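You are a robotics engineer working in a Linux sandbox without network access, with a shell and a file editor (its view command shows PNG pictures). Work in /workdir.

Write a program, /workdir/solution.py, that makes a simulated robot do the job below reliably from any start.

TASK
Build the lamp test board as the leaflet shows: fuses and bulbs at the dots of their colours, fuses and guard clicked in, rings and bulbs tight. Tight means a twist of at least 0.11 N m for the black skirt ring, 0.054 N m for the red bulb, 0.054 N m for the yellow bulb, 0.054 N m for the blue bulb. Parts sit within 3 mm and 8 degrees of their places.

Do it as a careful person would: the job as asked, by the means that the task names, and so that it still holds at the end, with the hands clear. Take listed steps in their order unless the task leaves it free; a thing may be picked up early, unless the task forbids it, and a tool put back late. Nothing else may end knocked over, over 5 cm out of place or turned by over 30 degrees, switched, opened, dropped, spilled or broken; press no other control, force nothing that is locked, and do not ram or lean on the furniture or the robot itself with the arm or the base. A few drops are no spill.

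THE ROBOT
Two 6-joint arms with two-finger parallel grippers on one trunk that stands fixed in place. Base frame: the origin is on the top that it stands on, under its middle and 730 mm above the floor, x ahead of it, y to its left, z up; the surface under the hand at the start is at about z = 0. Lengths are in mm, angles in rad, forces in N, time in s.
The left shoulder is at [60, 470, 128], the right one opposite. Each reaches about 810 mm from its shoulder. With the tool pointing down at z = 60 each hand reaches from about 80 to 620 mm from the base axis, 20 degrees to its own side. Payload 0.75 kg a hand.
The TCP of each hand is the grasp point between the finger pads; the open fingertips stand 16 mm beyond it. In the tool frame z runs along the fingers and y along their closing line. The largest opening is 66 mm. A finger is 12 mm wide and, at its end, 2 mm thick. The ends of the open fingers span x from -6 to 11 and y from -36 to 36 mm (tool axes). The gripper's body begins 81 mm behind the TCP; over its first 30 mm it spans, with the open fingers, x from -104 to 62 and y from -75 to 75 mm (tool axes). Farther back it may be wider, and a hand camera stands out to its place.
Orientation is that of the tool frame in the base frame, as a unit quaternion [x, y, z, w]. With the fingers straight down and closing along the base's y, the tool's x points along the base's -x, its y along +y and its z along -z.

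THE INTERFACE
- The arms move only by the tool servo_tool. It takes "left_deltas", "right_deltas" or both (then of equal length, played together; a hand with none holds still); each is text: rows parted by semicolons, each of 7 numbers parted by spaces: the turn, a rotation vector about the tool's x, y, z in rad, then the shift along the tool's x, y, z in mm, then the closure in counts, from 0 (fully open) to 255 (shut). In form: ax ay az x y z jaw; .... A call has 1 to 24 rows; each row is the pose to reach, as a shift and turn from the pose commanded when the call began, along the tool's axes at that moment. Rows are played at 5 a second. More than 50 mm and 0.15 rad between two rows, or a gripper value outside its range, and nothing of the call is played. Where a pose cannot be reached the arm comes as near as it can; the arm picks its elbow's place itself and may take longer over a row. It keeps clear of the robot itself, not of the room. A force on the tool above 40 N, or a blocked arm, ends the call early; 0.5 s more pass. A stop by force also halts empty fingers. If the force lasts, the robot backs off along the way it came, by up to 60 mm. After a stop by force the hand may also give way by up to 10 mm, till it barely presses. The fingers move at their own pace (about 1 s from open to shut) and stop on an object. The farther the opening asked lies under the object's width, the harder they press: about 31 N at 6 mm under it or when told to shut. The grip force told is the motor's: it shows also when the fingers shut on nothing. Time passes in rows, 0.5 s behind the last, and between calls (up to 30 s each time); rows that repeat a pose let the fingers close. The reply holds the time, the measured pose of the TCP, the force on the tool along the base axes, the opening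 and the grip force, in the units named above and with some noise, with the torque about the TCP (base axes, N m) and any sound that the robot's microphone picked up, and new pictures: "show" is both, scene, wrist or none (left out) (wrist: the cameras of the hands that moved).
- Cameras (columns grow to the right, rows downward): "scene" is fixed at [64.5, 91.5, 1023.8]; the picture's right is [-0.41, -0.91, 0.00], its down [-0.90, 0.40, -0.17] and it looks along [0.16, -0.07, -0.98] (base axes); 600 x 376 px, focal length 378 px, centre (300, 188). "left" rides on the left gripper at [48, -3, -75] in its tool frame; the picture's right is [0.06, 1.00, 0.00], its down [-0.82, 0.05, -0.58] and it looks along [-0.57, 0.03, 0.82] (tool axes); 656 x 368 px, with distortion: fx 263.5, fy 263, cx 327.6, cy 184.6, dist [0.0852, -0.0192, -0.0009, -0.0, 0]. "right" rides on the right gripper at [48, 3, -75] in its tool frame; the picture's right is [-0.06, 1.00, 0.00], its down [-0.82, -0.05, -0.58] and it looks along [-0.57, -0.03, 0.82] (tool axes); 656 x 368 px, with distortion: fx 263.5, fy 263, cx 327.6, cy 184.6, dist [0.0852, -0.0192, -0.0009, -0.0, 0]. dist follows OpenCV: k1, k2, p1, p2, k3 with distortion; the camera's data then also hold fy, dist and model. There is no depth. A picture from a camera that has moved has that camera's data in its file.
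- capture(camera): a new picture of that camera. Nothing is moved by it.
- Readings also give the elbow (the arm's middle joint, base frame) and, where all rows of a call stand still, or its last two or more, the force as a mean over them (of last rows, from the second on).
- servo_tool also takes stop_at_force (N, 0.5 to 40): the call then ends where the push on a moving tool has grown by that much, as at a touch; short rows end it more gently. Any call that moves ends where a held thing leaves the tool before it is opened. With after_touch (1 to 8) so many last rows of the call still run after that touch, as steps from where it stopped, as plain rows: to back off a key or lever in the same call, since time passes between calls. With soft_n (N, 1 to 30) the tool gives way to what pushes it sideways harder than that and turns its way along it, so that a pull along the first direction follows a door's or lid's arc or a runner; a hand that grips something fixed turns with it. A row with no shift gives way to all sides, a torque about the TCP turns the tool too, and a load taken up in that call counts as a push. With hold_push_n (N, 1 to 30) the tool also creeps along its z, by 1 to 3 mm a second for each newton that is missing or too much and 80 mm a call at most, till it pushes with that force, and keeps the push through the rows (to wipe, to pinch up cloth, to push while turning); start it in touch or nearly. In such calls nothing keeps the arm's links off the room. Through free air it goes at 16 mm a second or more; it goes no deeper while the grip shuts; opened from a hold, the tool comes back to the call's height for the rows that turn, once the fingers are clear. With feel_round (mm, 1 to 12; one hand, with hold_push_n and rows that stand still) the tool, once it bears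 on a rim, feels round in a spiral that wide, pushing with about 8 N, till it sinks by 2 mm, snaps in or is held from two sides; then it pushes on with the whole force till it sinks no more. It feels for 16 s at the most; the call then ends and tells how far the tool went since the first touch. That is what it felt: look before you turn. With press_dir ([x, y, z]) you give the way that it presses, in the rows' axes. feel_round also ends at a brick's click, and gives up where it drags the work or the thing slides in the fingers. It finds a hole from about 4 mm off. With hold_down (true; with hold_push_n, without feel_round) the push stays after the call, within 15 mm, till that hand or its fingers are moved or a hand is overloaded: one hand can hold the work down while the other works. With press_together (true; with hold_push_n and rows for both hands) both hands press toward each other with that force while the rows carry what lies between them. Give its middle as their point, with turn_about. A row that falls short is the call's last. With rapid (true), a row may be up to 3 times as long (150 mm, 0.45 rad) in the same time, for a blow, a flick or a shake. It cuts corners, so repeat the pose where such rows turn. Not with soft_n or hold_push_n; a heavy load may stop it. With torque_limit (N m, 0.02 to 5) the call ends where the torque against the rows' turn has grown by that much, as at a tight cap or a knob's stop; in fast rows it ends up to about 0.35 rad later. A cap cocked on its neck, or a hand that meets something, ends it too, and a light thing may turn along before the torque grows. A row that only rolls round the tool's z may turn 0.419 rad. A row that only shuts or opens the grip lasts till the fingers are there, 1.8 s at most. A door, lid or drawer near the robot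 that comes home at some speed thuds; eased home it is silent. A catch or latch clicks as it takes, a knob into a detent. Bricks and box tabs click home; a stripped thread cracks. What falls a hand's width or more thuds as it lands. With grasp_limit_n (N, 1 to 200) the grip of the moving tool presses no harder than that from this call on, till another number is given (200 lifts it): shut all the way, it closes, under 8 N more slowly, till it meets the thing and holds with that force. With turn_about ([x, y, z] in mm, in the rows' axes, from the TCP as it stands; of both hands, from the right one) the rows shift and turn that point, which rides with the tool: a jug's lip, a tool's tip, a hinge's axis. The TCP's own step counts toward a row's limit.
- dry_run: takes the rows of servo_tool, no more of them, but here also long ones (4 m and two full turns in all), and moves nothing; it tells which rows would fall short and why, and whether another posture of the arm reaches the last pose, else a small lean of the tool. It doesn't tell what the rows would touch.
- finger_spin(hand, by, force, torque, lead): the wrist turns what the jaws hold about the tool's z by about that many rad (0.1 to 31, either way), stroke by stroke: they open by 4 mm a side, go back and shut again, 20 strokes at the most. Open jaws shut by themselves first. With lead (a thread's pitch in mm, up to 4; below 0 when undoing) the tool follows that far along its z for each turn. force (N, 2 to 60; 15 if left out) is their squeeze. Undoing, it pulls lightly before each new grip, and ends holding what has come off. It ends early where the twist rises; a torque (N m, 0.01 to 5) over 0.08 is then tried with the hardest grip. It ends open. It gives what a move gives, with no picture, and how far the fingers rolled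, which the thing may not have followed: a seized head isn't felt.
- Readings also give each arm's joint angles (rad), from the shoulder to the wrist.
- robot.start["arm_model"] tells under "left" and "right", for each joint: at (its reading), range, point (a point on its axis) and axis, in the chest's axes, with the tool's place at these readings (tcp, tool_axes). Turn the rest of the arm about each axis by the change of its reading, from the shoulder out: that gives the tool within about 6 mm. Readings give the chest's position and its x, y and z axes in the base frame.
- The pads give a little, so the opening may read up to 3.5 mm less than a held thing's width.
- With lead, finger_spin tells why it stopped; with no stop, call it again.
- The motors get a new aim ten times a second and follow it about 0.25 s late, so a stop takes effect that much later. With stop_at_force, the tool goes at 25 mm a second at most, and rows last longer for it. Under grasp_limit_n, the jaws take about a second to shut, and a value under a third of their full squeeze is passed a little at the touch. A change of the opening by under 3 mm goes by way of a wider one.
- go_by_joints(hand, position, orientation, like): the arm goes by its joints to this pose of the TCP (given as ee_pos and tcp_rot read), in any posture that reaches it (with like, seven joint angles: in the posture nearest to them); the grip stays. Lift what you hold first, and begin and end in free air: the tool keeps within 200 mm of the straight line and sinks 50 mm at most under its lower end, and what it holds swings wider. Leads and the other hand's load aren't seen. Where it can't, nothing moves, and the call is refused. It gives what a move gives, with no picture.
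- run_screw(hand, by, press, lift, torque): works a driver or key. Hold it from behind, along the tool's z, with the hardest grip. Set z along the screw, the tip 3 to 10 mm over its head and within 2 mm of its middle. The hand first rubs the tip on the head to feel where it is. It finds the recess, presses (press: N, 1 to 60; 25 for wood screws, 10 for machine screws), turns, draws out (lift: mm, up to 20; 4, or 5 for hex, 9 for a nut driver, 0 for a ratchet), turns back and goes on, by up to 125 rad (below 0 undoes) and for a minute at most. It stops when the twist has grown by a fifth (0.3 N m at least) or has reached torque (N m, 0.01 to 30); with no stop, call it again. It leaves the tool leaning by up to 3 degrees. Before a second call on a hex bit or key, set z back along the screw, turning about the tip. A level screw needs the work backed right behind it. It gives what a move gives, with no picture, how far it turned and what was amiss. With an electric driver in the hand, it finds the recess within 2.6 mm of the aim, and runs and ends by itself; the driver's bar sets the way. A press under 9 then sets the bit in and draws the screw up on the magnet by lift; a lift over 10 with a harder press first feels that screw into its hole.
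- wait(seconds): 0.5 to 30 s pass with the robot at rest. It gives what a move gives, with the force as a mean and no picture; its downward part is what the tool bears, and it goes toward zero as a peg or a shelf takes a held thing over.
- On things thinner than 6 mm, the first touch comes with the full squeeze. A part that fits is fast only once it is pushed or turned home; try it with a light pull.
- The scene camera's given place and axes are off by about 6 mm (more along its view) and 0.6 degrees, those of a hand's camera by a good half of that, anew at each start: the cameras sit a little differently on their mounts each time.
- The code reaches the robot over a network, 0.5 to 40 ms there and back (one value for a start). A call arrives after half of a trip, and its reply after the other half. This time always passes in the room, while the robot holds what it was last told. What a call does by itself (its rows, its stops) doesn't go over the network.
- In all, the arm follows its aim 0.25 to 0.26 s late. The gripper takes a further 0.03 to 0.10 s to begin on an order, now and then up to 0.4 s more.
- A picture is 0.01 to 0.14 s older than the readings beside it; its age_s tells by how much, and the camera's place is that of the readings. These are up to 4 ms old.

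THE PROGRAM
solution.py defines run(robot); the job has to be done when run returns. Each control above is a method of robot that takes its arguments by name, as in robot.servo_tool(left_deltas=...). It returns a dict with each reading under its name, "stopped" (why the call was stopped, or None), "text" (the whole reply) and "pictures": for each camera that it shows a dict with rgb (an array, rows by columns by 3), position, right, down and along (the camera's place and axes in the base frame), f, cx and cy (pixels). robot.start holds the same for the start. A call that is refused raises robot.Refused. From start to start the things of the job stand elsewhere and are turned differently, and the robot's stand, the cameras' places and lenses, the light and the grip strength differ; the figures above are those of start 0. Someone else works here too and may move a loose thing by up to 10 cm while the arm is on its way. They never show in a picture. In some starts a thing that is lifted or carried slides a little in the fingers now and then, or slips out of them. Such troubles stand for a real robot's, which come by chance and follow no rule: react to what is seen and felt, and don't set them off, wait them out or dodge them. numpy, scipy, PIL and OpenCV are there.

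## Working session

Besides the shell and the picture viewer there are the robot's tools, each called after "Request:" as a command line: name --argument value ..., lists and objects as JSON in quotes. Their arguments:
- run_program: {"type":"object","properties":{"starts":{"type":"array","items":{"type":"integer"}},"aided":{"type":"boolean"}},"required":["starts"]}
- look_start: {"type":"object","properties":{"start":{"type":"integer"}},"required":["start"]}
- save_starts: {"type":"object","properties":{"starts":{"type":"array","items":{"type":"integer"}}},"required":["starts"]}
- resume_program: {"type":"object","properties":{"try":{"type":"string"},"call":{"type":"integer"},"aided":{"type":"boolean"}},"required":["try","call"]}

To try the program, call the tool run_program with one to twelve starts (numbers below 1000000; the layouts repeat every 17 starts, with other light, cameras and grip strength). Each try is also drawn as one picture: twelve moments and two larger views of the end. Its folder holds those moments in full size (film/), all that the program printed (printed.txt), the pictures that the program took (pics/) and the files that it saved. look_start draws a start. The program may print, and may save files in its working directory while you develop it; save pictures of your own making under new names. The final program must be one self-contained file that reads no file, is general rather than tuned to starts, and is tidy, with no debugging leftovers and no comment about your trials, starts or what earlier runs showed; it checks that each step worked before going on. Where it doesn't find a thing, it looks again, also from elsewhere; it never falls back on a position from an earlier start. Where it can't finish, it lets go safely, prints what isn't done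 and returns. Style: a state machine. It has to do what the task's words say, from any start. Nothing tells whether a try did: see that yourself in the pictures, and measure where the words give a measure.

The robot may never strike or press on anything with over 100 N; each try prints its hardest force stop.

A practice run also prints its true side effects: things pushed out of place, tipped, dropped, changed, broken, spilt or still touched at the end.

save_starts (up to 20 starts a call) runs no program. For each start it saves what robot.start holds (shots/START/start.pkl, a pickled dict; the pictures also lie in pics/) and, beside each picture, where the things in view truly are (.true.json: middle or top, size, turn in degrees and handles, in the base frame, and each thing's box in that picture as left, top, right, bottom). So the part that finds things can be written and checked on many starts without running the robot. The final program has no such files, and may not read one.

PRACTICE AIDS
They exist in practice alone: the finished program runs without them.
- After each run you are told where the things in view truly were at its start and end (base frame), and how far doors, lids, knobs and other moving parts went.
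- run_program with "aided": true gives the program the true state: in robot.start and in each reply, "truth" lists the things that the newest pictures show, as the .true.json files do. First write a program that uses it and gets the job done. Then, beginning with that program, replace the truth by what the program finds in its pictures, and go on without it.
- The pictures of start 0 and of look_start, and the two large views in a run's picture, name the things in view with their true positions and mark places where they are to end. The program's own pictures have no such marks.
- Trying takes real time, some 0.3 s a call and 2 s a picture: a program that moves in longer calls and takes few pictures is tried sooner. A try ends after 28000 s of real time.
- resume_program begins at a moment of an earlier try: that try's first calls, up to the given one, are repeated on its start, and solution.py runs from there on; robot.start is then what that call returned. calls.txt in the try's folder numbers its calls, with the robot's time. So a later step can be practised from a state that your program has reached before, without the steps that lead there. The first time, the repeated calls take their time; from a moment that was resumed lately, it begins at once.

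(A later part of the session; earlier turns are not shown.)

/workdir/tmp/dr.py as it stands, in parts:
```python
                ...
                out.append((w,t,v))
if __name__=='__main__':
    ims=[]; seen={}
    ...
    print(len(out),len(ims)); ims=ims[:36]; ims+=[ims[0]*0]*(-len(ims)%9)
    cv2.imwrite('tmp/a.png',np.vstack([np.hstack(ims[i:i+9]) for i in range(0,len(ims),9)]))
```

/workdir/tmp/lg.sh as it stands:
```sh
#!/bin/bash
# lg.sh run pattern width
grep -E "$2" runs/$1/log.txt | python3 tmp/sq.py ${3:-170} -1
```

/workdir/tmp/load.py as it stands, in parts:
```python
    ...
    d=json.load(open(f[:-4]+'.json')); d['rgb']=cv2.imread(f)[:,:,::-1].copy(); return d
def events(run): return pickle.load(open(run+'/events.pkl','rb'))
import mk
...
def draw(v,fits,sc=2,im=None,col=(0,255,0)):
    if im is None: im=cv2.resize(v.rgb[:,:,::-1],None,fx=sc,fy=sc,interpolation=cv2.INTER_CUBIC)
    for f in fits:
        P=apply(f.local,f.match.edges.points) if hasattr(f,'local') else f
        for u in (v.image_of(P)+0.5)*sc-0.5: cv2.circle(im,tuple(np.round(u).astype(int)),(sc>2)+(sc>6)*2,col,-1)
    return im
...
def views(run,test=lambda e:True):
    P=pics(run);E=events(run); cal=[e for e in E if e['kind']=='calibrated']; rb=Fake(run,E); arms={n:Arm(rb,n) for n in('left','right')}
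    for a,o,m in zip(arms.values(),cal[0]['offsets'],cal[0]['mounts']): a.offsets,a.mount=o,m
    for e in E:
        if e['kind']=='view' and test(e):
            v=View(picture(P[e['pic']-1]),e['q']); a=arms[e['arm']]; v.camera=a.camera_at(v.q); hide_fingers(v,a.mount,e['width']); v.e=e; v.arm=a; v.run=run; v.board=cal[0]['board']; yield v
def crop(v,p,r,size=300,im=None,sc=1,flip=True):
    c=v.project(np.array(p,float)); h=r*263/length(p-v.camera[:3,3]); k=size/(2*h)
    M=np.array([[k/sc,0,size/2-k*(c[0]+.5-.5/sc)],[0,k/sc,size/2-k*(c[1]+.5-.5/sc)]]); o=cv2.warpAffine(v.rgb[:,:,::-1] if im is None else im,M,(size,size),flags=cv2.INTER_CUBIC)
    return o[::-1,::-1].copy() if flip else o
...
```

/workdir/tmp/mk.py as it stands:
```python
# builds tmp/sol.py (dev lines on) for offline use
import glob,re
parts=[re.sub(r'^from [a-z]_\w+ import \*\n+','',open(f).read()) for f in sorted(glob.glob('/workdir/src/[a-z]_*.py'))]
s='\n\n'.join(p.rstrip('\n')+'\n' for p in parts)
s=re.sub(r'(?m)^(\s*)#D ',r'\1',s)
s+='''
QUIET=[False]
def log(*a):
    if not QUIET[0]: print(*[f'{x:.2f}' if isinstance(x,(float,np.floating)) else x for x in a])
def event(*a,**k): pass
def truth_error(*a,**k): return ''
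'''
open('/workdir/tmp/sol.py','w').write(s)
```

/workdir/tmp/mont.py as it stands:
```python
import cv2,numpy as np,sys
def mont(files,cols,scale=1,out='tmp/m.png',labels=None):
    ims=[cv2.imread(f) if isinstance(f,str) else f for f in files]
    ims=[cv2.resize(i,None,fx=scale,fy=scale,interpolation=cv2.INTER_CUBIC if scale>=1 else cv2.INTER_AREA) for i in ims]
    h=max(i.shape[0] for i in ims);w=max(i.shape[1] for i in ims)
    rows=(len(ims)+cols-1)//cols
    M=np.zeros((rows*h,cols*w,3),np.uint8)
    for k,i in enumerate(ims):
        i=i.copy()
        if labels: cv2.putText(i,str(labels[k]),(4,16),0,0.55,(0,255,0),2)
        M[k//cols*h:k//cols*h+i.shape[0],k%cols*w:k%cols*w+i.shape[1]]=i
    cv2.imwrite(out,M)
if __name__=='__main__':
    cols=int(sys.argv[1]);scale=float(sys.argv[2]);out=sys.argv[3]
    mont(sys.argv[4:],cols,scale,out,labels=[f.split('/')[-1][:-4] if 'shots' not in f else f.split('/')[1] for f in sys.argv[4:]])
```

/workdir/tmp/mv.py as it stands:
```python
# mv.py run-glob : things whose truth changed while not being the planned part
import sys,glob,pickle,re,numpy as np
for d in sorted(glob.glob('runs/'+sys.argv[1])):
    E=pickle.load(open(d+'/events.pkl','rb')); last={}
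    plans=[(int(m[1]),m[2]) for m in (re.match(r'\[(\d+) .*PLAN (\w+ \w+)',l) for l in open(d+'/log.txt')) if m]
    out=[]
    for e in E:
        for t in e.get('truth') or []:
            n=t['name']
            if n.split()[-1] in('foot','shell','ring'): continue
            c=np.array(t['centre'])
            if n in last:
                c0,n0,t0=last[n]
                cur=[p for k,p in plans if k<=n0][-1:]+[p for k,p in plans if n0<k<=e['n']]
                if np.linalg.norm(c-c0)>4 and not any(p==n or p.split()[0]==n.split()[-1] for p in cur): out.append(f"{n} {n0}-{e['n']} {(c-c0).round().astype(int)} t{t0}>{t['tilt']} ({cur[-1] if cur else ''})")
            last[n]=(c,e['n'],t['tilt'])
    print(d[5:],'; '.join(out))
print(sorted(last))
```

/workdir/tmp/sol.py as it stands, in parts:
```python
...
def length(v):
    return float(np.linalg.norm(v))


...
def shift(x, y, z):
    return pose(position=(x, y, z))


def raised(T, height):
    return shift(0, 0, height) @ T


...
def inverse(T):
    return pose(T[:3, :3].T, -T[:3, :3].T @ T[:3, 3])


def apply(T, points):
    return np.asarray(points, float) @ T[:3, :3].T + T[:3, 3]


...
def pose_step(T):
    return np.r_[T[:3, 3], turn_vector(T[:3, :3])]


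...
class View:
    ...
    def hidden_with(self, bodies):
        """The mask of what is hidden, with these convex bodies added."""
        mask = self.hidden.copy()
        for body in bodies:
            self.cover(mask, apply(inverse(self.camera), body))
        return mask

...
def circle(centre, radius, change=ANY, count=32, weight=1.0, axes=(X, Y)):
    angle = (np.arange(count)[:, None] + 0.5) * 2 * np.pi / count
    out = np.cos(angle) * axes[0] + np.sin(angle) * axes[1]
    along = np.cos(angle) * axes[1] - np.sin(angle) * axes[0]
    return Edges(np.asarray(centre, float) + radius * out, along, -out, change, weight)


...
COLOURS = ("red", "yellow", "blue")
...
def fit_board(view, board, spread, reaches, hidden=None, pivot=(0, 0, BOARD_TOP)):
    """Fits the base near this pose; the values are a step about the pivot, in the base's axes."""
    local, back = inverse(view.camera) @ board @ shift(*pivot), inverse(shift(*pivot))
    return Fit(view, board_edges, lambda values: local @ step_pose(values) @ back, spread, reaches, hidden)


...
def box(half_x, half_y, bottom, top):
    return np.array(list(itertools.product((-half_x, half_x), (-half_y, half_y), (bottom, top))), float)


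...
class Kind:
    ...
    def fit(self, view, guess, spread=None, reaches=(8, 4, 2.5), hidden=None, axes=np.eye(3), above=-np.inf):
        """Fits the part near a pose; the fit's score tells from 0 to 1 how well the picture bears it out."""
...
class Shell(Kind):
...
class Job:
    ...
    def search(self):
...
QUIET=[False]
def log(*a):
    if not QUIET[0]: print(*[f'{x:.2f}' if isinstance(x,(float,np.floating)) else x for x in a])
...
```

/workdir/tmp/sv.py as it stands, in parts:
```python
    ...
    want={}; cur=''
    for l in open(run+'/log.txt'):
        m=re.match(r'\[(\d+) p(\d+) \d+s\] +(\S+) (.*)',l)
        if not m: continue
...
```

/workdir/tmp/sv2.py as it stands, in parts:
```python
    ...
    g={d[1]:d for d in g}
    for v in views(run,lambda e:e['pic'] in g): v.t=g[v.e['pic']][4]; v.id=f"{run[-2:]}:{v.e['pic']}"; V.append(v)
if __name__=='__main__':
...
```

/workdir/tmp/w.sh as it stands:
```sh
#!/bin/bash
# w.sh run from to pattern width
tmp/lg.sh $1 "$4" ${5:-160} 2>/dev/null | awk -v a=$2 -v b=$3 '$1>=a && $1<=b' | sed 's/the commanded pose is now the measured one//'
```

```bash
cd /workdir && cat > tmp/sh.py <<'EOF'
from load import *
import re
QUIET[0]=True
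def seated(word,tags=('RESULT',),runs=('019*','020*','021*')):
    """views of a seat: v.seat pose as the picture shows it, v.t truth"""
    for run in sorted(r for g in runs for r in glob.glob('runs/'+g)):
        if not glob.glob(run+'/events.pkl'): continue
        want={}; cur=''
        for l in open(run+'/log.txt'):
            m=re.match(r'\[(\d+) p(\d+) \d+s\] +(\S+) (.*)',l)
            if not m: continue
            if m[3]=='PLAN': cur=m[4]
            if m[3] in tags and word in cur[:14]: want[int(m[2])]=COLOURS.index(re.search(r'(\w+) dot',cur)[1])
        for v in views(run,lambda e:e['pic'] in want):
            i=want[v.e['pic']]; B=v.e['board']; at=np.array([(i-1)*95,24,0.])
            hid=v.hidden_with([apply(B,box(29,22,18,56)+[(j-1)*95,24,0]) for j in range(3)]+[apply(B,box(77,13,18,41)+[0,-42,0])])
            f=fit_board(v,B,[1.5,1.5,.6,.003,.003,.01],(8,4,2.5),hid,at); v.seat=v.camera@f.local@shift(*at); v.id=f"{run[-2:]}:{v.e['pic']}"
            T=[t for t in v.e['truth'] if word in t['name'] and length((t['centre']-v.seat[:3,3])[:2])<14]
            v.t=max(T,key=lambda t:t['centre'][2]) if T else None
            if v.t: yield v
if __name__=='__main__':
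    k=Shell(); ims=[]; R=[]
    for v in seated('shell'):
        home=raised(v.seat,27); f=k.fit(v,home,np.array([1,1,4,.03,.03,.1]),(14,4,2.5),above=k.sunk); m=pose_step(inverse(home)@f.pose)
        R.append(f"{v.id} {v.t['foot_top_z'][1]:.0f} {f.score:.2f} {m[2]:.1f}")
        if v.id in sys.argv: 
            ims.append(np.vstack([crop(v,home[:3,3]+18*Z,27,260),crop(v,home[:3,3]+18*Z,27,260,draw(v,[apply(inverse(v.camera)@home,circle(24.8*Z,14.2).points)],4,draw(v,[f],4),(255,0,0)),4)]))
    print(' | '.join(R))
    if ims: cv2.imwrite('tmp/a.png',np.hstack(ims))
EOF
rm -f tmp/a.png; python3 tmp/sh.py
```

```text
34:58 52 0.63 -1.8 | 34:76 52 0.64 -1.7 | 34:79 52 0.66 -2.7 | 35:58 52 0.67 -2.4 | 36:61 52 0.63 -1.7 | 36:64 52 0.61 0.3 | 36:67 52 0.64 -2.3 | 39:68 52 0.67 -2.5 | 39:72 52 0.70 -3.6 | 39:73 52 0.63 -2.0 | 39:78 52 0.73 -1.1 | 40:67 52 0.76 -0.4 | 40:70 52 0.78 -0.7 | 40:77 52 0.69 -2.7 | 40:78 52 0.69 -2.5 | 40:79 52 0.70 -1.2 | 42:56 52 0.71 -2.9 | 42:62 52 0.62 -0.5 | 42:65 57 0.65 -1.4 | 42:66 57 0.68 0.5 | 36:34 52 0.65 -1.9 | 40:32 52 0.68 0.3 | 41:41 52 0.62 -2.2 | 51:62 52 0.65 -2.1 | 51:63 52 0.69 -3.1 | 51:64 52 0.70 -3.2 | 51:65 52 0.67 -3.4 | 55:58 52 0.67 -2.9 | 55:61 52 0.69 -3.4 | 55:62 52 0.78 -0.5 | 55:65 52 0.62 -2.9 | 55:66 52 0.64 -2.7 | 55:67 52 0.65 -2.9 | 55:68 52 0.65 -3.7 | 58:69 52 0.70 -2.0 | 58:72 52 0.62 -4.6 | 58:75 52 0.93 -0.4 | 60:56 52 0.68 -3.0 | 60:57 52 0.69 -1.1 | 60:60 52 0.67 -1.7 | 60:64 56 0.57 1.3 | 61:54 52 0.63 -2.7 | 61:57 52 0.66 -1.9 | 61:60 52 0.72 -0.4 | 62:51 52 0.66 -2.1 | 62:54 52 0.60 -2.9 | 62:57 52 0.60 -1.3 | 63:52 52 0.67 -2.8 | 63:55 52 0.74 -1.5 | 63:61 56 0.85 -2.1 | 64:51 52 0.78 -0.1 | 64:54 52 0.69 -1.6 | 64:66 52 0.70 -1.0 | 66:51 52 0.64 -2.2 | 66:54 52 0.72 -5.0 | 66:55 52 0.72 -2.5 | 66:58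 52 0.67 -3.4 | 66:59 52 0.71 -2.7 | 66:60 52 0.70 -2.4 | 67:53 52 0.69 -3.3 | 67:54 52 0.71 -3.4 | 67:55 52 0.74 -3.0 | 67:56 52 0.73 -0.8 | 67:59 52 0.63 -2.0 | 67:63 52 0.56 -1.2
```

```bash
cd /workdir && rm -f tmp/a.png; python3 tmp/sh.py 51:62 51:63 58:72 60:64 63:61 42:66 >/dev/null
```

```text
(no output)
```

View /workdir/tmp/a.png

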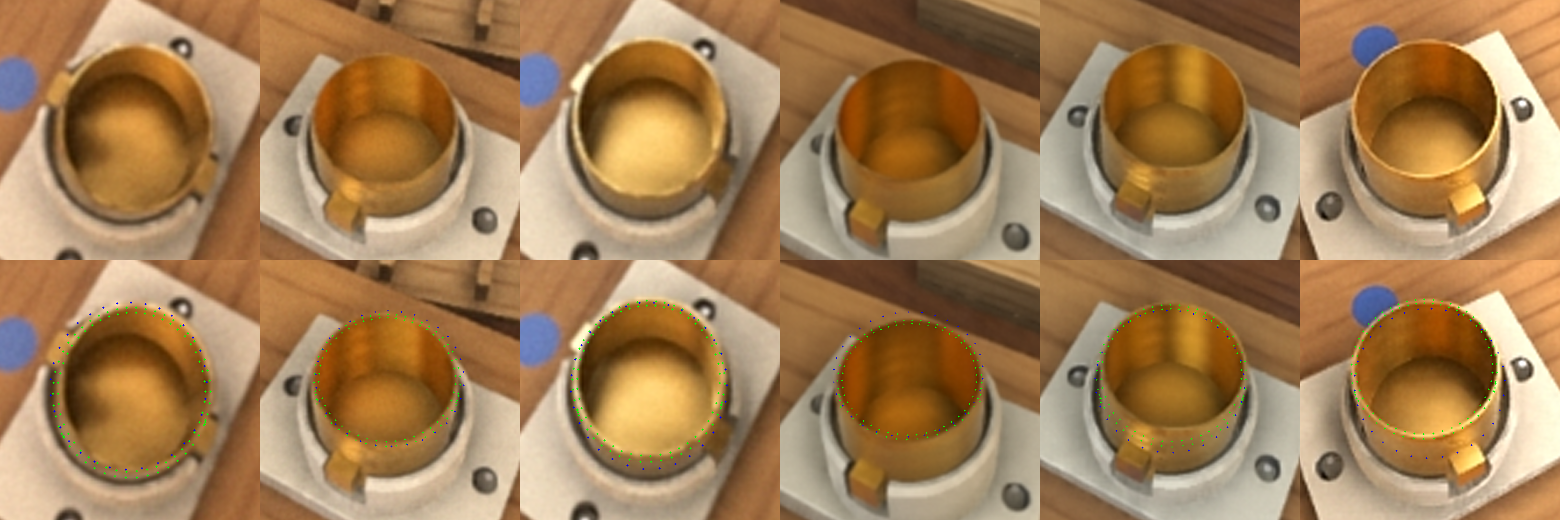

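```bash
cd /workdir && cat > tmp/dz.py <<'EOF'
import sys,glob,re,numpy as np
word=sys.argv[1]; nums=lambda s:[float(x) for x in re.findall(r'-?\d+\.?\d*',s)]
for run in sorted(glob.glob('runs/019*')+glob.glob('runs/02*')) if len(sys.argv)<3 else sorted(glob.glob('runs/'+sys.argv[2])):
    cur=''; out=[]
    for l in open(run+'/log.txt'):
        m=re.match(r'\[(\d+) p(\d+) \d+s\] +(\S+) (.*)',l)
        if not m: continue
        if m[3]=='PLAN': cur=m[4]; s=''
        if word not in cur[:14] or 'True' not in cur: continue
        B=[nums(b) for b in re.findall(r'\[([^\]]*)\]',m[4])]
        if m[3]=='PLAN': z0=B[0][2]; h=0
        if m[3]=='seen': z0+=B[0][2]; s=f's{z0:.1f}'
        if m[3]=='held': h+=B[0][2]*(nums(m[4])[1]>.6)
        if m[3]=='sunk': s+=f' h{h:.1f}>{B[0][2]:.1f}'
        if m[3]=='RESULT' and s:
            t=re.search(word+r' \S+ z(\S+) y(\S+)',m[4][20:]); out.append(s[:70]+' ='+(t[1] if t else '?')); s=''
    if out: print(run[5:8]+run[-3:],' | '.join(out[:5]))
EOF
python3 tmp/dz.py shell; tmp/w.sh 021_start63 346 620 'PLAN|RESULT|TROUBLE|seen' 210 | tail -14
```

```text
019t34 s-1.1 h1.0>-2.2 =27-52 | s-1.7 h2.2>-0.2 =27-52 | s-0.4 h1.7>-1.7 =27-52
019t35 s-0.9 h0.2>-1.4 =27-52
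019t36 s0.6 h-0.9>-0.8 =27-52 | s-1.3 h-0.4>-0.8 =27-52 | s-1.6 h-0.6>-0.6 =27-52
019t39 s-1.0 h-1.1>-0.5 =27-52 | s-0.3 h0.3>-1.3 =27-52 | s-0.3 h-0.4>-0.7 =27-52
019t40 s-1.3 h-0.9>-0.3 =27-52 | s-0.2 h0.6>-1.1 =27-52 | s-0.8 h-0.2>-1.0 =27-52
019t42 s-0.1 h0.0>0.6 h2.0>-2.4 =27-52 | s-1.1 h0.3>-0.9 =27-52 | s0.2 h1.0>-1.3 =26-57
020t36 s0.9 h-0.4>-1.1 =27-52
020t40 s-0.9 h-0.2>-0.6 =27-52
020t41 s0.5 h0.0>0.3 =27-52
021t51 s-0.6 h1.2>-0.7 h0.9>0.2 =27-52
021t55 s0.6 h-0.1>-1.2 =27-52 | s0.3 h0.0>-0.8 =27-52 | s-0.7 h0.8>-1.8 =27-52
021t58 s-0.6 h-0.2>-1.4 =27-52 | s-0.3 h-0.6>0.9 =27-52 | s-0.8 h1.3>-1.9 =27-52
021t60 s-1.5 h-0.0>-1.3 =27-52 | s-1.4 h-0.3>-0.3 =27-52 | s-0.9 h0.0>3.0 =26-56
021t61 s-1.4 h1.9>-2.4 =27-52 | s-0.2 h0.3>-0.8 =27-52 | s-3.5 h3.4>-0.9 =27-52
021t62 s-0.9 h-0.4>-0.7 =27-52 | s0.2 h0.7>-1.6 =27-52 | s-1.0 h-0.5>-0.8 =27-52
021t63 s1.6 h1.8>-2.9 =27-52 | s1.1 h1.0>-1.8 =27-52 | s-3.1 h-0.7>2.3 =26-56
021t64 s-0.6 h-0.5>0.1 =27-52 | s-0.6 h0.1>-0.7 =27-52 | s-0.8 h-0.1>-1.1 =27-52
021t66 s-0.6 h0.5>-1.6 =27-52 | s-1.2 h-0.2>-1.1 =27-52 | s-0.7 h1.6>-2.2 =27-52
021t67 s-0.3 h-1.1>0.6 =27-52 | s0.2 h-0.2>-0.6 =27-52 | s-1.2 h1.3>-1.6 =27-52
346 RESULT brass shell at the blue dot 0.8 [-0.0 -1.1 0.2] [2.2 -0.1 0.0] base 242,88 51 | foot 96,24 z19-43 y0 t0 | shell 96,24 z26-56 y-179 t7 
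346 PLAN black ring at the red dot 0.0 right True [279.9 -255.6 1.8 -0 0.2 43.4] [168.3 30.1 33 0 0 80.9] [0.5 0 28 0 180 0] 
351 seen 0.8 1.0 [-0.9 -0.1 -0.6 -0 -0.3 -29.8] (3,-1,1;0) 
374 RESULT black ring at the red dot 0.6 [0.0 -0.3 -1.4] [-0.2 0.4 -0] base 242,88 51 | shell -94,23 z27-52 y1 t0 | foot -94,23 z19-43 y0 t0 | ring -94,23 z33-60 y-113 t0 
412 PLAN black ring at the yellow dot 1.0 right True [180.3 -168.7 -0.4 0.4 -0.6 62.4] [229.4 102.8 33 0 0 80.5] [6.1 0 27.2 -0 -162.8 -0] 
417 seen 0.8 1.0 [-3.1 0.3 0.7 -1.1 1 -61.9] (5,-2,-0;0) 
437 RESULT black ring at the yellow dot 0.8 [-1.5 -0.8 -0.5] [-0.8 0.7 0] base 242,88 51 | foot -0,23 z19-43 y0 t0 | shell -0,23 z27-52 y0 t0 | ring -0,23 z33-60 y-20 t0 
473 PLAN black ring at the blue dot 1.4 right False [343.2 -147.5 1.7 -0.3 0.1 51.8] [128 -72 0 0 0 75] [0.5 0 28 0 180 0] 
478 seen 0.8 1.0 [-0.6 -0.4 -0.7 -0 -0.2 14.6] (4,-1,1;0) 
498 PLAN black ring at the blue dot 0.3 left True [128.8 -76.7 -0.5 -0.8 -0.9 -75.4] [289.2 176.4 33 0 0 -54.4] [0.5 0 28 0 180 0] 
504 seen 0.9 1.0 [-1.6 0.9 -2.2 1.2 0.9 89.1] (5,-0,-3;0) 
577 PLAN black ring at the blue dot 0.1 left True [130.5 -81.3 11.4 -12.8 -17.9 -87.6] [288.5 176.4 33 0 0 -54] [0.5 0 28 0 180 0] 
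581 seen 0.5 1.0 [1 -11.8 -3.5 -11.5 -1.9 -31.8] (5,10,7;0) 
```

```bash
cd /workdir && tmp/w.sh 021_start65 57 300 'PLAN|RESULT|TROUBLE|seen|closed|sunk|held|stock.*fuse| > ' 175 | head -60; python3 tmp/mv.py '021*' | cut -c1-420
```

```text
57 stock blue fuse 0.8(-2,4,-1;0) 0.5(none at [223 -268 25]) 0.5(none at [331 -724 5]) 
57 stock yellow fuse 0.8(-3,2,0;0) 0.4(none at [673 53 23]) 0.3(none at [582 52 -2]) 
57 stock red fuse 0.8(-1,2,-2;-2) 0.4(none at [332 -669 16]) 0.4(none at [377 -324 10]) 
57 PLAN yellow fuse 0.1 left True [366.7 26.9 14.3 5.4 -5.4 -89.6] [217.4 72.4 31 -0 -0 -94.2] [2 0 12 0 180 0] 
61 seen 0.9 1.0 [-1.4 0.5 -1.9 -0.8 10.8 179.6] (-3,3,-2;0) 
65 closed [-2.1 2.7 -0.2] w 8.7 22.7 F [-1.6 1.6 -0.6] tw -0.0 lead [-0 -0 0 -0 -3 0] 
68 held 0.9 0.9 0 [0.5 -2.3 0.1] [0 0.5 -0.2] handle [-0.7 0.1 11.6] 
72 held 0.9 0.9 0 [0.0 -0.0 -0.1] [0 0.1 0.1] handle [-0.6 0.0 11.5] 
76 sunk [1.3 -0.5 3.2] w 8.7 23.0 F [-2.2 0 9.3] tw -0.1 lead [-5 23 9 0 -7 0] 
79 PLAN yellow fuse 0.1 left True [367.9 28.9 15.9 4.9 -5.3 -90] [188.2 64.1 31 -0 -0 -93.5] [2 0 12 0 180 0] 
83 seen 0.9 1.0 [0.3 -1.8 -3.1 0 -0.2 0.3] (-3,3,-1;0) 
90 closed [0.1 0.4 0.5] w 8.7 22.7 F [1 -1.2 -0.6] tw 0.0 lead [0 0 0 0 -1 -0] 
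93 held 0.9 0.9 0 [0.6 0.0 0.1] [0 0.6 0.1] handle [1.6 0.0 12.6] 
100 > servo_tool heard: snap 
104 sunk [-0.0 -0.2 0.2] w 8.7 22.5 F [-1.3 3.8 10.7] tw -0.0 lead [-4 25 6 -0 -4 -1] 
109 RESULT yellow fuse 0.9 [0.1 -0.0 0.2] [-0 -0.2 -0.2] base 232,60 -94 | fuse 1,-41 z25-37 y0 t7 
109 PLAN blue fuse 0.2 right True [368 -20.9 13.1 -5.7 -5.1 90.2] [185 13.9 31 0 0 86.5] [2 0 12 0 180 0] 
114 seen 0.8 1.0 [-3 0.2 1.5 6.9 -0.6 0.4] (-2,1,1;1) 
119 closed [0.7 -0.2 2.8] w 8.7 22.8 F [-5.9 -8.8 -0.6] tw -0.0 lead [0 -2 11 2 -13 -0] 
121 > servo_tool stopped in row 6 (right hand): the held thing left the tool;  
121 TROUBLE the right arm stopped: stopped in row 6 (right hand): the held thing left the tool;  
126 stock blue fuse 0.7(-3,1,4;1) 0.5(none at [549 231 34]) 
126 PLAN red fuse 1.0 right True [368.9 -73.2 11.6 -0.1 0.1 88.4] [191 113.7 31 0 0 86.5] [2 0 12 -0 -162.8 -0] 
130 seen 0.9 1.0 [-1.3 -0.1 3.6 -0 -0.2 2.2] (-1,1,1;1) 
134 closed [-0.4 -0.0 0.0] w 8.7 22.9 F [0.7 1.3 -0.7] tw 0.0 lead [-0 -0 -1 3 -1 -0] 
137 held 0.9 0.9 0 [1.0 0.4 -0.2] [-0 0.6 -0.1] handle [2.5 0.0 11.8] 
148 sunk [0.7 2.4 2.7] w 8.7 23.5 F [-2.4 -10.1 5.8] tw 0.0 lead [-2 22 9 -0 -2 -5] 
151 held 0.9 0.9 0 [0.6 0.0 -1.7] [-0 -3.4 0.0] handle [3.2 0.1 10.1] 
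157 sunk [-0.1 -0.3 5.7] w 8.7 22.8 F [0.1 -1.1 9.1] tw 0.1 lead [3 21 11 2 -9 -3] 
160 > servo_tool heard: snap 
164 RESULT red fuse 0.9 [0.5 -0.0 0.5] [-0 0.1 0.3] base 231,56 -93 | fuse -51,-43 z26-36 y0 t1 
164 PLAN blue fuse 4.1 right True [302.3 -10.1 8.5 5.3 5.5 88.9] [184.1 8.4 31 0 0 87.6] [2 0 12 0 180 0] 
168 seen 0.8 1.0 [-0.1 -1.3 -2.9 -0 -0.8 -0.9] (-2,1,0;0) 
180 closed [2.9 2.6 14.5] w 0.0 18.5 F [-2.5 -4.4 -0.8] tw -0.0 lead [-0 0 1 3 -1 -0] 
180 TROUBLE the fingers missed the blue fuse 
182 PLAN blue fuse 3.5 right True [303.3 -10.2 5.5 -10.3 11.4 -91.4] [184.1 8.4 31 0 0 87.6] [2 0 12 0 180 0] 
187 seen 0.9 1.0 [-1.3 0.4 0.2 0 -0.6 -0.1] (-1,2,1;0) 
197 closed [1.1 2.3 12.9] w 0.0 16.9 F [-3.7 -6.2 -1.6] tw -0.0 lead [-1 -1 3 3 -3 0] 
197 TROUBLE the fingers missed the blue fuse 
199 PLAN blue fuse 3.5 left True [303.7 -8.9 5.6 -10.7 11 -91.5] [184.1 8.4 31 -0 -0 -92.4] [2 0 12 0 180 0] 
204 seen 0.9 1.0 [-0.7 -0.8 -1.1 0.3 21.5 -178.5] (-2,3,-0;0) 
215 closed [0.9 -3.4 16.6] w 0.0 18.1 F [4 -4.8 1] tw 0.0 lead [-1 1 -1 5 0 -1] 
215 TROUBLE the fingers missed the blue fuse 
217 PLAN blue fuse 7.4 left True [302.7 -8.2 4.7 5.3 5.5 88.1] [184.1 8.4 31 -0 -0 -92.4] [2 0 12 0 180 0] 
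222 seen 0.8 1.0 [-1.6 0.2 -0.6 -6.9 -0.5 -0.3] (-3,1,-1;-0) 
235 closed [0.2 -3.3 16.4] w 0.0 17.9 F [3.2 -6.8 1.6] tw -0.0 lead [-1 2 -4 -2 6 -0] 
235 TROUBLE the fingers missed the blue fuse 
237 PLAN blue fuse 9.3 right True [302.4 -9.8 4.1 -5.1 5.7 -92] [184.1 8.4 31 -0 -0 -92.4] [2 0 12 0 162.8 0] 
242 seen 0.9 1.0 [-0.4 0.9 2.3 0.5 10.8 -179.5] (-1,2,1;0) 
254 closed [1.5 3.2 17.1] w 0.0 18.0 F [-1.3 -2.1 0.2] tw -0.1 lead [-1 -0 1 3 -1 -0] 
254 TROUBLE the fingers missed the blue fuse 
256 PLAN blue fuse 7.2 left True [303.6 -9.5 6.3 -5.4 5.4 -91.7] [184.1 8.4 31 -0 -0 -92.4] [2 0 12 -0 -162.8 -0] 
262 seen 0.9 1.0 [-1.2 -1.1 -2.1 -0.4 -10.8 179.5] (-3,3,-1;-0) 
273 closed [6.4 -4.5 10.8] w 0.0 17.7 F [2.4 -4.4 0.8] tw 0.0 lead [1 -0 -2 2 5 4] 
273 TROUBLE the fingers missed the blue fuse 
275 PLAN blue fuse 9.6 left True [302.3 -8.2 4.3 5.2 5.6 87.8] [184.1 8.4 31 0 0 87.6] [2 0 12 0 162.8 0] 
280 seen 0.9 1.0 [-1.8 0.1 0.7 0 -0.2 -0.4] (-3,1,0;-0) 
291 closed [3.3 -3.8 14.6] w 0.0 17.2 F [4.1 -5.6 0.7] tw -0.1 lead [-0 1 -2 0 6 3] 
291 TROUBLE the fingers missed the blue fuse 
293 PLAN blue fuse 10.1 right True [302.2 -9.9 5.1 -0.1 0.1 87.5] [184.1 8.4 31 0 0 87.6] [2 0 12 -0 -162.8 -0] 
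021_start51 Traceback (most recent call last):
  File "/workdir/tmp/mv.py", line 4, in <module>
    E=pickle.load(open(d+'/events.pkl','rb')); last={}
                  ~~~~^^^^^^^^^^^^^^^^^^^^^^
FileNotFoundError: [Errno 2] No such file or directory: 'runs/021_start54/events.pkl'
```

```bash
cd /workdir && mv runs/021_start54 runs/x021_start54; tmp/w.sh 021_start64 325 470 'PLAN|TROUBLE|seen|stock' 150 | cut -c1-150 | awk 'NR<14 || NR>28' | head -26; echo; tmp/w.sh 021_start58 49 240 'PLAN yellow|TROUBLE|seen|closed|stock yellow f' 150 | head -28
```

```text
329 PLAN brass shell at the red dot 0.8 left True [-118.8 -89.6 0.2 -1.4 0.9 120.1] [191.8 158.1 27 -0 -0 -95.8] [5.1 0 32.8 151.8 -87.7 -11.4] 
333 PLAN brass shell at the red dot 0.9 left True [-118.8 -89.6 0.2 -0.7 -1.3 -59.9] [191.8 158.1 27 -0 -0 -95.8] [-1.1 0 32.8 -151.8 87.7 -11.4] 
335 PLAN brass shell at the red dot 1.0 left True [-118.8 -89.6 0.2 -1.4 0.9 120.1] [191.8 158.1 27 0 0 84.2] [8.2 0 32.1 158.7 -65.7 -24] 
337 PLAN brass shell at the red dot 1.2 left True [-118.8 -89.6 0.2 -1.4 0.9 120.1] [191.8 158.1 27 -0 -0 -95.8] [8.2 0 32.1 133.6 -102.5 -20.2] 
339 PLAN brass shell at the red dot 1.4 left True [-118.8 -89.6 0.2 -0.7 -1.3 -59.9] [191.8 158.1 27 -0 -0 -95.8] [-1.1 0 32.8 -105.3 137.3 -7.9] 
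341 PLAN brass shell at the red dot 1.5 left True [-118.8 -89.6 0.2 -1.4 0.9 120.1] [191.8 158.1 27 -0 -0 -95.8] [5.1 0 32.8 105.3 -137.3 -7.9] 
343 PLAN brass shell at the red dot 1.7 left True [-118.8 -89.6 0.2 -1.4 0.9 120.1] [191.8 158.1 27 -0 -0 -95.8] [11.1 0 30.9 142 -82 -32.5] 
345 PLAN brass shell at the red dot 2.0 left True [-118.8 -89.6 0.2 -1.4 0.9 120.1] [191.8 158.1 27 0 0 84.2] [5.1 0 32.8 171.3 -45.9 -12.9] 
347 PLAN brass shell at the red dot 2.1 left True [-118.8 -89.6 0.2 -0.7 -1.3 -59.9] [191.8 158.1 27 0 0 84.2] [-1.1 0 32.8 -171.3 45.9 -12.9] 
349 PLAN brass shell at the red dot 2.3 right False [-118.8 -89.6 0.2 -1.4 0.9 120.1] [-120 96 0 0 0 60] [5.1 0 32.8 65.8 -158.9 -4.9] 
350 PLAN brass shell at the red dot 2.3 right False [-118.8 -89.6 0.2 -1.4 0.9 120.1] [88 -120 0 0 0 0] [2 0 33 90 -155.9 -0] 
354 TROUBLE the right arm stopped: it cannot get there 
356 PLAN brass shell at the red dot 2.3 right False [-118.8 -89.6 0.2 -1.4 0.9 120.1] [88 -120 0 0 0 0] [2 0 33 90 -155.9 -0] 
417 seen 0.8 1.0 [-0.4 -0.3 1.1 0.1 -0.1 -33.7] (0,2,-2;0) 
417 PLAN brass shell at the red dot 2.3 right False [14.1 -83.3 -1.1 0.1 0.1 3] [88 -120 0 0 0 0] [2 0 33 90 -155.9 -0] 
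422 seen 0.8 1.0 [0.3 -0 0.1 -0.5 0.2 0.5] (0,2,-1;1) 
440 PLAN brass shell at the red dot 0.9 left True [88.4 -122 -0.8 -0.4 -2.5 -179.7] [191.8 158.1 27 -0 -0 -95.8] [5.1 0 32.8 86.2 -149.3 -6.5] 
446 seen 0.9 1.0 [-0.2 -0.1 0 0.3 2.8 179.9] (1,2,-1;0) 
467 PLAN black ring at the blue dot 0.0 right True [200.8 -243.1 0.6 0.1 0.2 61.2] [171.9 -30.7 33 0 0 69.2] [0.5 0 28 0 180 0] 

52 stock yellow fuse 0.5(none at [614 -140 3]) 0.4(none at [617 38 8]) 0.3(-4,-10,-14;1) 
62 closed [0.6 -0.3 -0.3] w 19.8 23.0 F [0.7 -2.8 -1.9] tw 0.1 lead [0 -1 1 0 -2 -0] 
74 seen 0.9 1.0 [-2.6 0.9 -1.1 0 0 1.8] (-4,-2,1;-0) 
79 closed [-0.2 -0.6 -2.2] w 8.7 23.1 F [-1.2 -0.8 1.8] tw -0.0 lead [0 -0 0 0 0 0] 
116 seen 0.8 1.0 [-1.5 -0.6 -0.9 0 -0.1 3.6] (-3,-2,1;-1) 
120 closed [-0.1 -1.2 -1.4] w 8.7 22.9 F [-0.1 1.2 -0.3] tw 0.0 lead [0 0 0 -2 -2 -0] 
140 seen 0.8 1.0 [-3.6 -0.4 1 0.5 0 179.4] (-2,-1,1;-1) 
146 closed [-0.4 -0.2 -1.9] w 8.7 23.2 F [-0.4 1.9 -0.9] tw -0.0 lead [0 -0 0 -1 2 0] 
166 stock yellow fuse 
168 stock yellow fuse 0.8(-3,-4,-5;-3) 0.5(none at [617 39 8]) 
168 PLAN yellow fuse 1.4 left True [336.9 -58.7 6.7 -9.3 31.6 63.2] [161.2 170.4 31 0 0 -69.4] [2 0 12 0 180 0] 
172 seen 0.8 1.0 [7 1.4 -3.3 -8.9 -29.9 1] (-3,1,-11;-4) 
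174 stock yellow fuse 
176 stock yellow fuse 0.7(-3,-1,-2;-3) 0.5(none at [363 28 27]) 0.4(none at [607 44 20]) 
176 PLAN yellow fuse 0.9 left True [337.1 -56 10.2 -9.9 30.2 63.1] [161.2 170.4 31 0 0 -69.4] [2 0 12 0 180 0] 
180 seen 0.8 1.0 [6.7 0.1 -7.8 -7.8 -29 2] (-3,1,-12;-3) 
182 stock yellow fuse 
184 stock yellow fuse 0.7(-3,-4,-6;-3) 0.4(none at [619 33 12]) 
184 PLAN yellow fuse 1.0 left True [336.6 -59.1 6.3 -34.4 -11.8 -112.1] [161.2 170.4 31 0 0 -69.4] [2 0 12 0 180 0] 
188 seen 0.8 1.0 [-1.1 -1.7 1 3.2 -0.9 5.6] (-4,-2,-5;3) 
202 closed [5.4 -6.5 16.8] w 0.0 17.9 F [-6.8 8.8 -1.4] tw 0.0 lead [-0 -1 4 8 -2 -1] 
202 TROUBLE the fingers missed the yellow fuse 
204 PLAN yellow fuse 1.8 left True [335.8 -57 6.8 -18.3 26.2 71.3] [161.2 170.4 31 0 0 -69.4] [2 0 12 -0 -162.8 -0] 
209 seen 0.9 1.0 [-1.1 -0.6 4.8 -0.5 -7.8 -2.8] (-3,-1,-1;0) 
215 closed [-0.4 -0.4 1.0] w 16.0 22.5 F [3.6 -7.4 0.2] tw -0.0 lead [-0 0 0 -1 1 -1] 
215 TROUBLE the fingers missed the yellow fuse 
217 PLAN yellow fuse 1.9 left False [336.9 -55.8 11.5 -20.4 -15.7 -108] [136 40 5.1 0 0 -60] [20.5 0 12 0 180 0] 
222 seen 0.9 0.8 [-2.3 0.3 0.1 0 0 0.1] (-2,1,-1;0) 
```

```bash
cd /workdir && tmp/w.sh 021_start61 515 600 'SWEEP|TROUBLE|rolled| > ' 190 | head -14; echo; tmp/w.sh 021_start64 805 890 'SWEEP|TROUBLE|rolled|RESULT|TIGHT' 210 | sed -E 's/ tw -?[0-9.]+ lead/ lead/'; grep -h TIGHT runs/021*/log.txt | sed -E 's/.*TIGHT (\w)\w+ (\w)\w+ at the \w+ dot ([0-9]+) \S+ \[ *\S+ +\S+ +(\S+) *\].*/\2\3:\4/' | sort | tr '\n' ' '
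```

```text
526 SWEEP left -2.6 5.2 
544 TROUBLE the fingers missed the black ring 
548 SWEEP left -2.6 5.2 
567 TROUBLE the fingers missed the black ring 
571 SWEEP left -2.6 5.2 
581 rolled [3.5 -2.1 0.2] w 41.3 15.2 F [-5.1 6.7 3.8] tw -0.0 lead [3 9 10 3 3 -11] by 5.2 turned 519 tw -70 False 
597 rolled [2.8 -1.3 9.4] w 40.1 15.6 F [-0.9 1.8 5.7] tw -0.1 lead [2 10 8 5 -3 -16] by 5.2 turned 1038 tw -136 False 

811 RESULT blue bulb at the blue dot 0.9 [0.5 0.4 -0.5] [0 0 0] base 158,64 -96 | foot 95,24 z19-43 y-1 t0 | shell 96,24 z27-52 y1 t0 | ring 95,24 z29-56 y14 t0 | bulb 96,24 z35-108 y156 t0 
814 SWEEP right -2.6 5.2 
830 rolled [-2.2 -2.3 -1.3] w 42.6 9.9 F [0.5 2.2 4.1] lead [-4 17 -5 3 9 7] by 5.2 turned 519 tw -132 False 
856 rolled [-9.6 -2.9 -26.0] w 41.4 10.0 F [-1.7 -0.1 0.3] lead [0 16 10 0 0 0] by 3.8 turned 563 tw 178 True 
861 RESULT blue bulb at the blue dot 0.9 [-0.4 -0.4 -0.7] [-0 -0 0] base 158,64 -96 | foot 94,24 z19-43 y2 t0 | shell 95,25 z27-52 y-2 t0 | ring 94,24 z29-56 y17 t0 | bulb 95,25 z32-105 y221 t0 
862 SWEEP right -2.6 5.2 
870 rolled [0.3 0.3 1.3] w 43.3 12.7 F [-1.6 -6.2 5.4] lead [0 17 3 2 -1 9] by 0.8 turned 642 tw -88 False 
871 rolled [0.3 0.4 1.3] w 43.3 13.1 F [-0.6 -2.7 6.2] lead [0 17 3 2 -0 -11] by -0.0 turned 640 tw 113 False 
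872 rolled [-0.0 0.6 1.2] w 43.3 13.1 F [-1.2 -6.3 4.4] lead [-0 14 6 1 -4 7] by 0.8 turned 718 tw -56 False 
873 rolled [0 0.7 1.2] w 43.3 13.5 F [0.3 -2.9 7.1] lead [-0 14 6 1 -4 -6] by -0.0 turned 716 tw 73 False 
874 rolled [-0.0 0.9 1.3] w 43.3 13.2 F [-1 -4.8 4.4] lead [-1 12 7 1 -4 6] by 0.8 turned 794 tw -115 False 
875 rolled [-0.0 0.9 1.3] w 43.3 12.9 F [-1.2 -2.2 5.6] lead [-1 12 7 1 -4 -4] by -0.0 turned 791 tw 146 False 
876 rolled [0.4 1.0 1.3] w 43.3 12.7 F [-0.6 -5.9 3.4] lead [-1 11 7 3 -3 4] by 0.8 turned 871 tw -106 False 
877 rolled [0.3 1.0 1.3] w 43.3 12.5 F [0 -2.5 4.8] lead [-1 11 8 4 -4 -6] by -0.0 turned 868 tw 127 False 
878 rolled [0.3 0.7 1.1] w 43.3 12.6 F [0.6 2.7 6.2] lead [0 11 5 1 -1 10] by 0.8 turned 946 tw -100 False 
879 rolled [0.4 0.6 1.0] w 43.3 12.5 F [-1.1 -3.6 4.3] lead [0 11 5 2 -1 -8] by -0.0 turned 944 tw 93 False 
880 rolled [-0.7 0.8 0.7] w 43.3 12.6 F [1 5.3 3] lead [0 17 10 0 0 0] by 0.8 turned 1006 tw -29 True 
881 rolled [-0.8 0.5 0.8] w 43.3 12.4 F [-1.4 -3.8 0.9] lead [0 17 10 -0 -1 0] by -0.0 turned 1002 tw 85 False 
882 rolled [-0.8 0.8 0.8] w 43.3 13.0 F [1.3 4.3 2.5] lead [0 17 10 0 0 0] by 0.2 turned 1007 tw -139 True 
883 rolled [-1.5 1.5 0.8] w 43.7 13.3 F [0.8 1.9 0.9] lead [-3 16 10 2 3 16] by 0.0 turned 1013 tw -555 False 
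884 rolled [-1.7 1.1 0.9] w 43.7 13.8 F [-1.1 -3.5 -0.4] lead [-3 16 11 2 -0 -12] by -0.1 turned 1006 tw 137 False 
889 TIGHT blue bulb at the blue dot 1006 1.0 [0.0 0.4 -0.7] base 158,64 -96 | foot 94,24 z19-43 y-1 t0 | shell 95,25 z27-52 y-4 t0 | ring 94,24 z29-56 y14 t0 | bulb 95,25 z30-103 y-29 t0 
b1006:-0.73 b953:-2.13 b954:0.12 b955:-0.8 b955:0.23 b956:-0.2 b957:-0.01 b960:-1.87 b961:-0.04 b967:-0.55 b968:-0.23 b968:0.7 b969:-0.61 b973:0.69 b974:0.52 b980:0.31 b984:0.43 b986:-0.14 r1270:-1.19 r1273:-0.47 r1274:-1.06 r1274:-1.17 r1275:-0.43 r1277:-0.52 r1278:-0.61 r1279:-0.75 r1287:-0.41 r1292:-0.37 r1292:-0.55 r1293:-0.64 r1294:-1.05 r1296:-0.76 r1296:-0.97 r1297:-0.21 r1298:-0.55 r1298:-1.3 r1305:-1.25 r1307:-0.81 
```

```bash
cd /workdir && wc -l src/*.py dev/*.py
```

```text
    94 src/a_geom.py
   326 src/b_view.py
   310 src/c_arm.py
    46 src/d_fingers.py
    98 src/e_board.py
    94 src/f_room.py
   368 src/g_parts.py
   229 src/h_station.py
   166 src/i_plan.py
   566 src/j_job.py
    59 dev/common.py
    29 dev/hooks.py
    27 dev/t1.py
     7 dev/t10.py
    12 dev/t2.py
    24 dev/t3.py
    69 dev/t4.py
    16 dev/t5.py
     3 dev/t6.py
    25 dev/t7.py
     9 dev/t8.py
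    42 dev/t9.py
  2619 total
```

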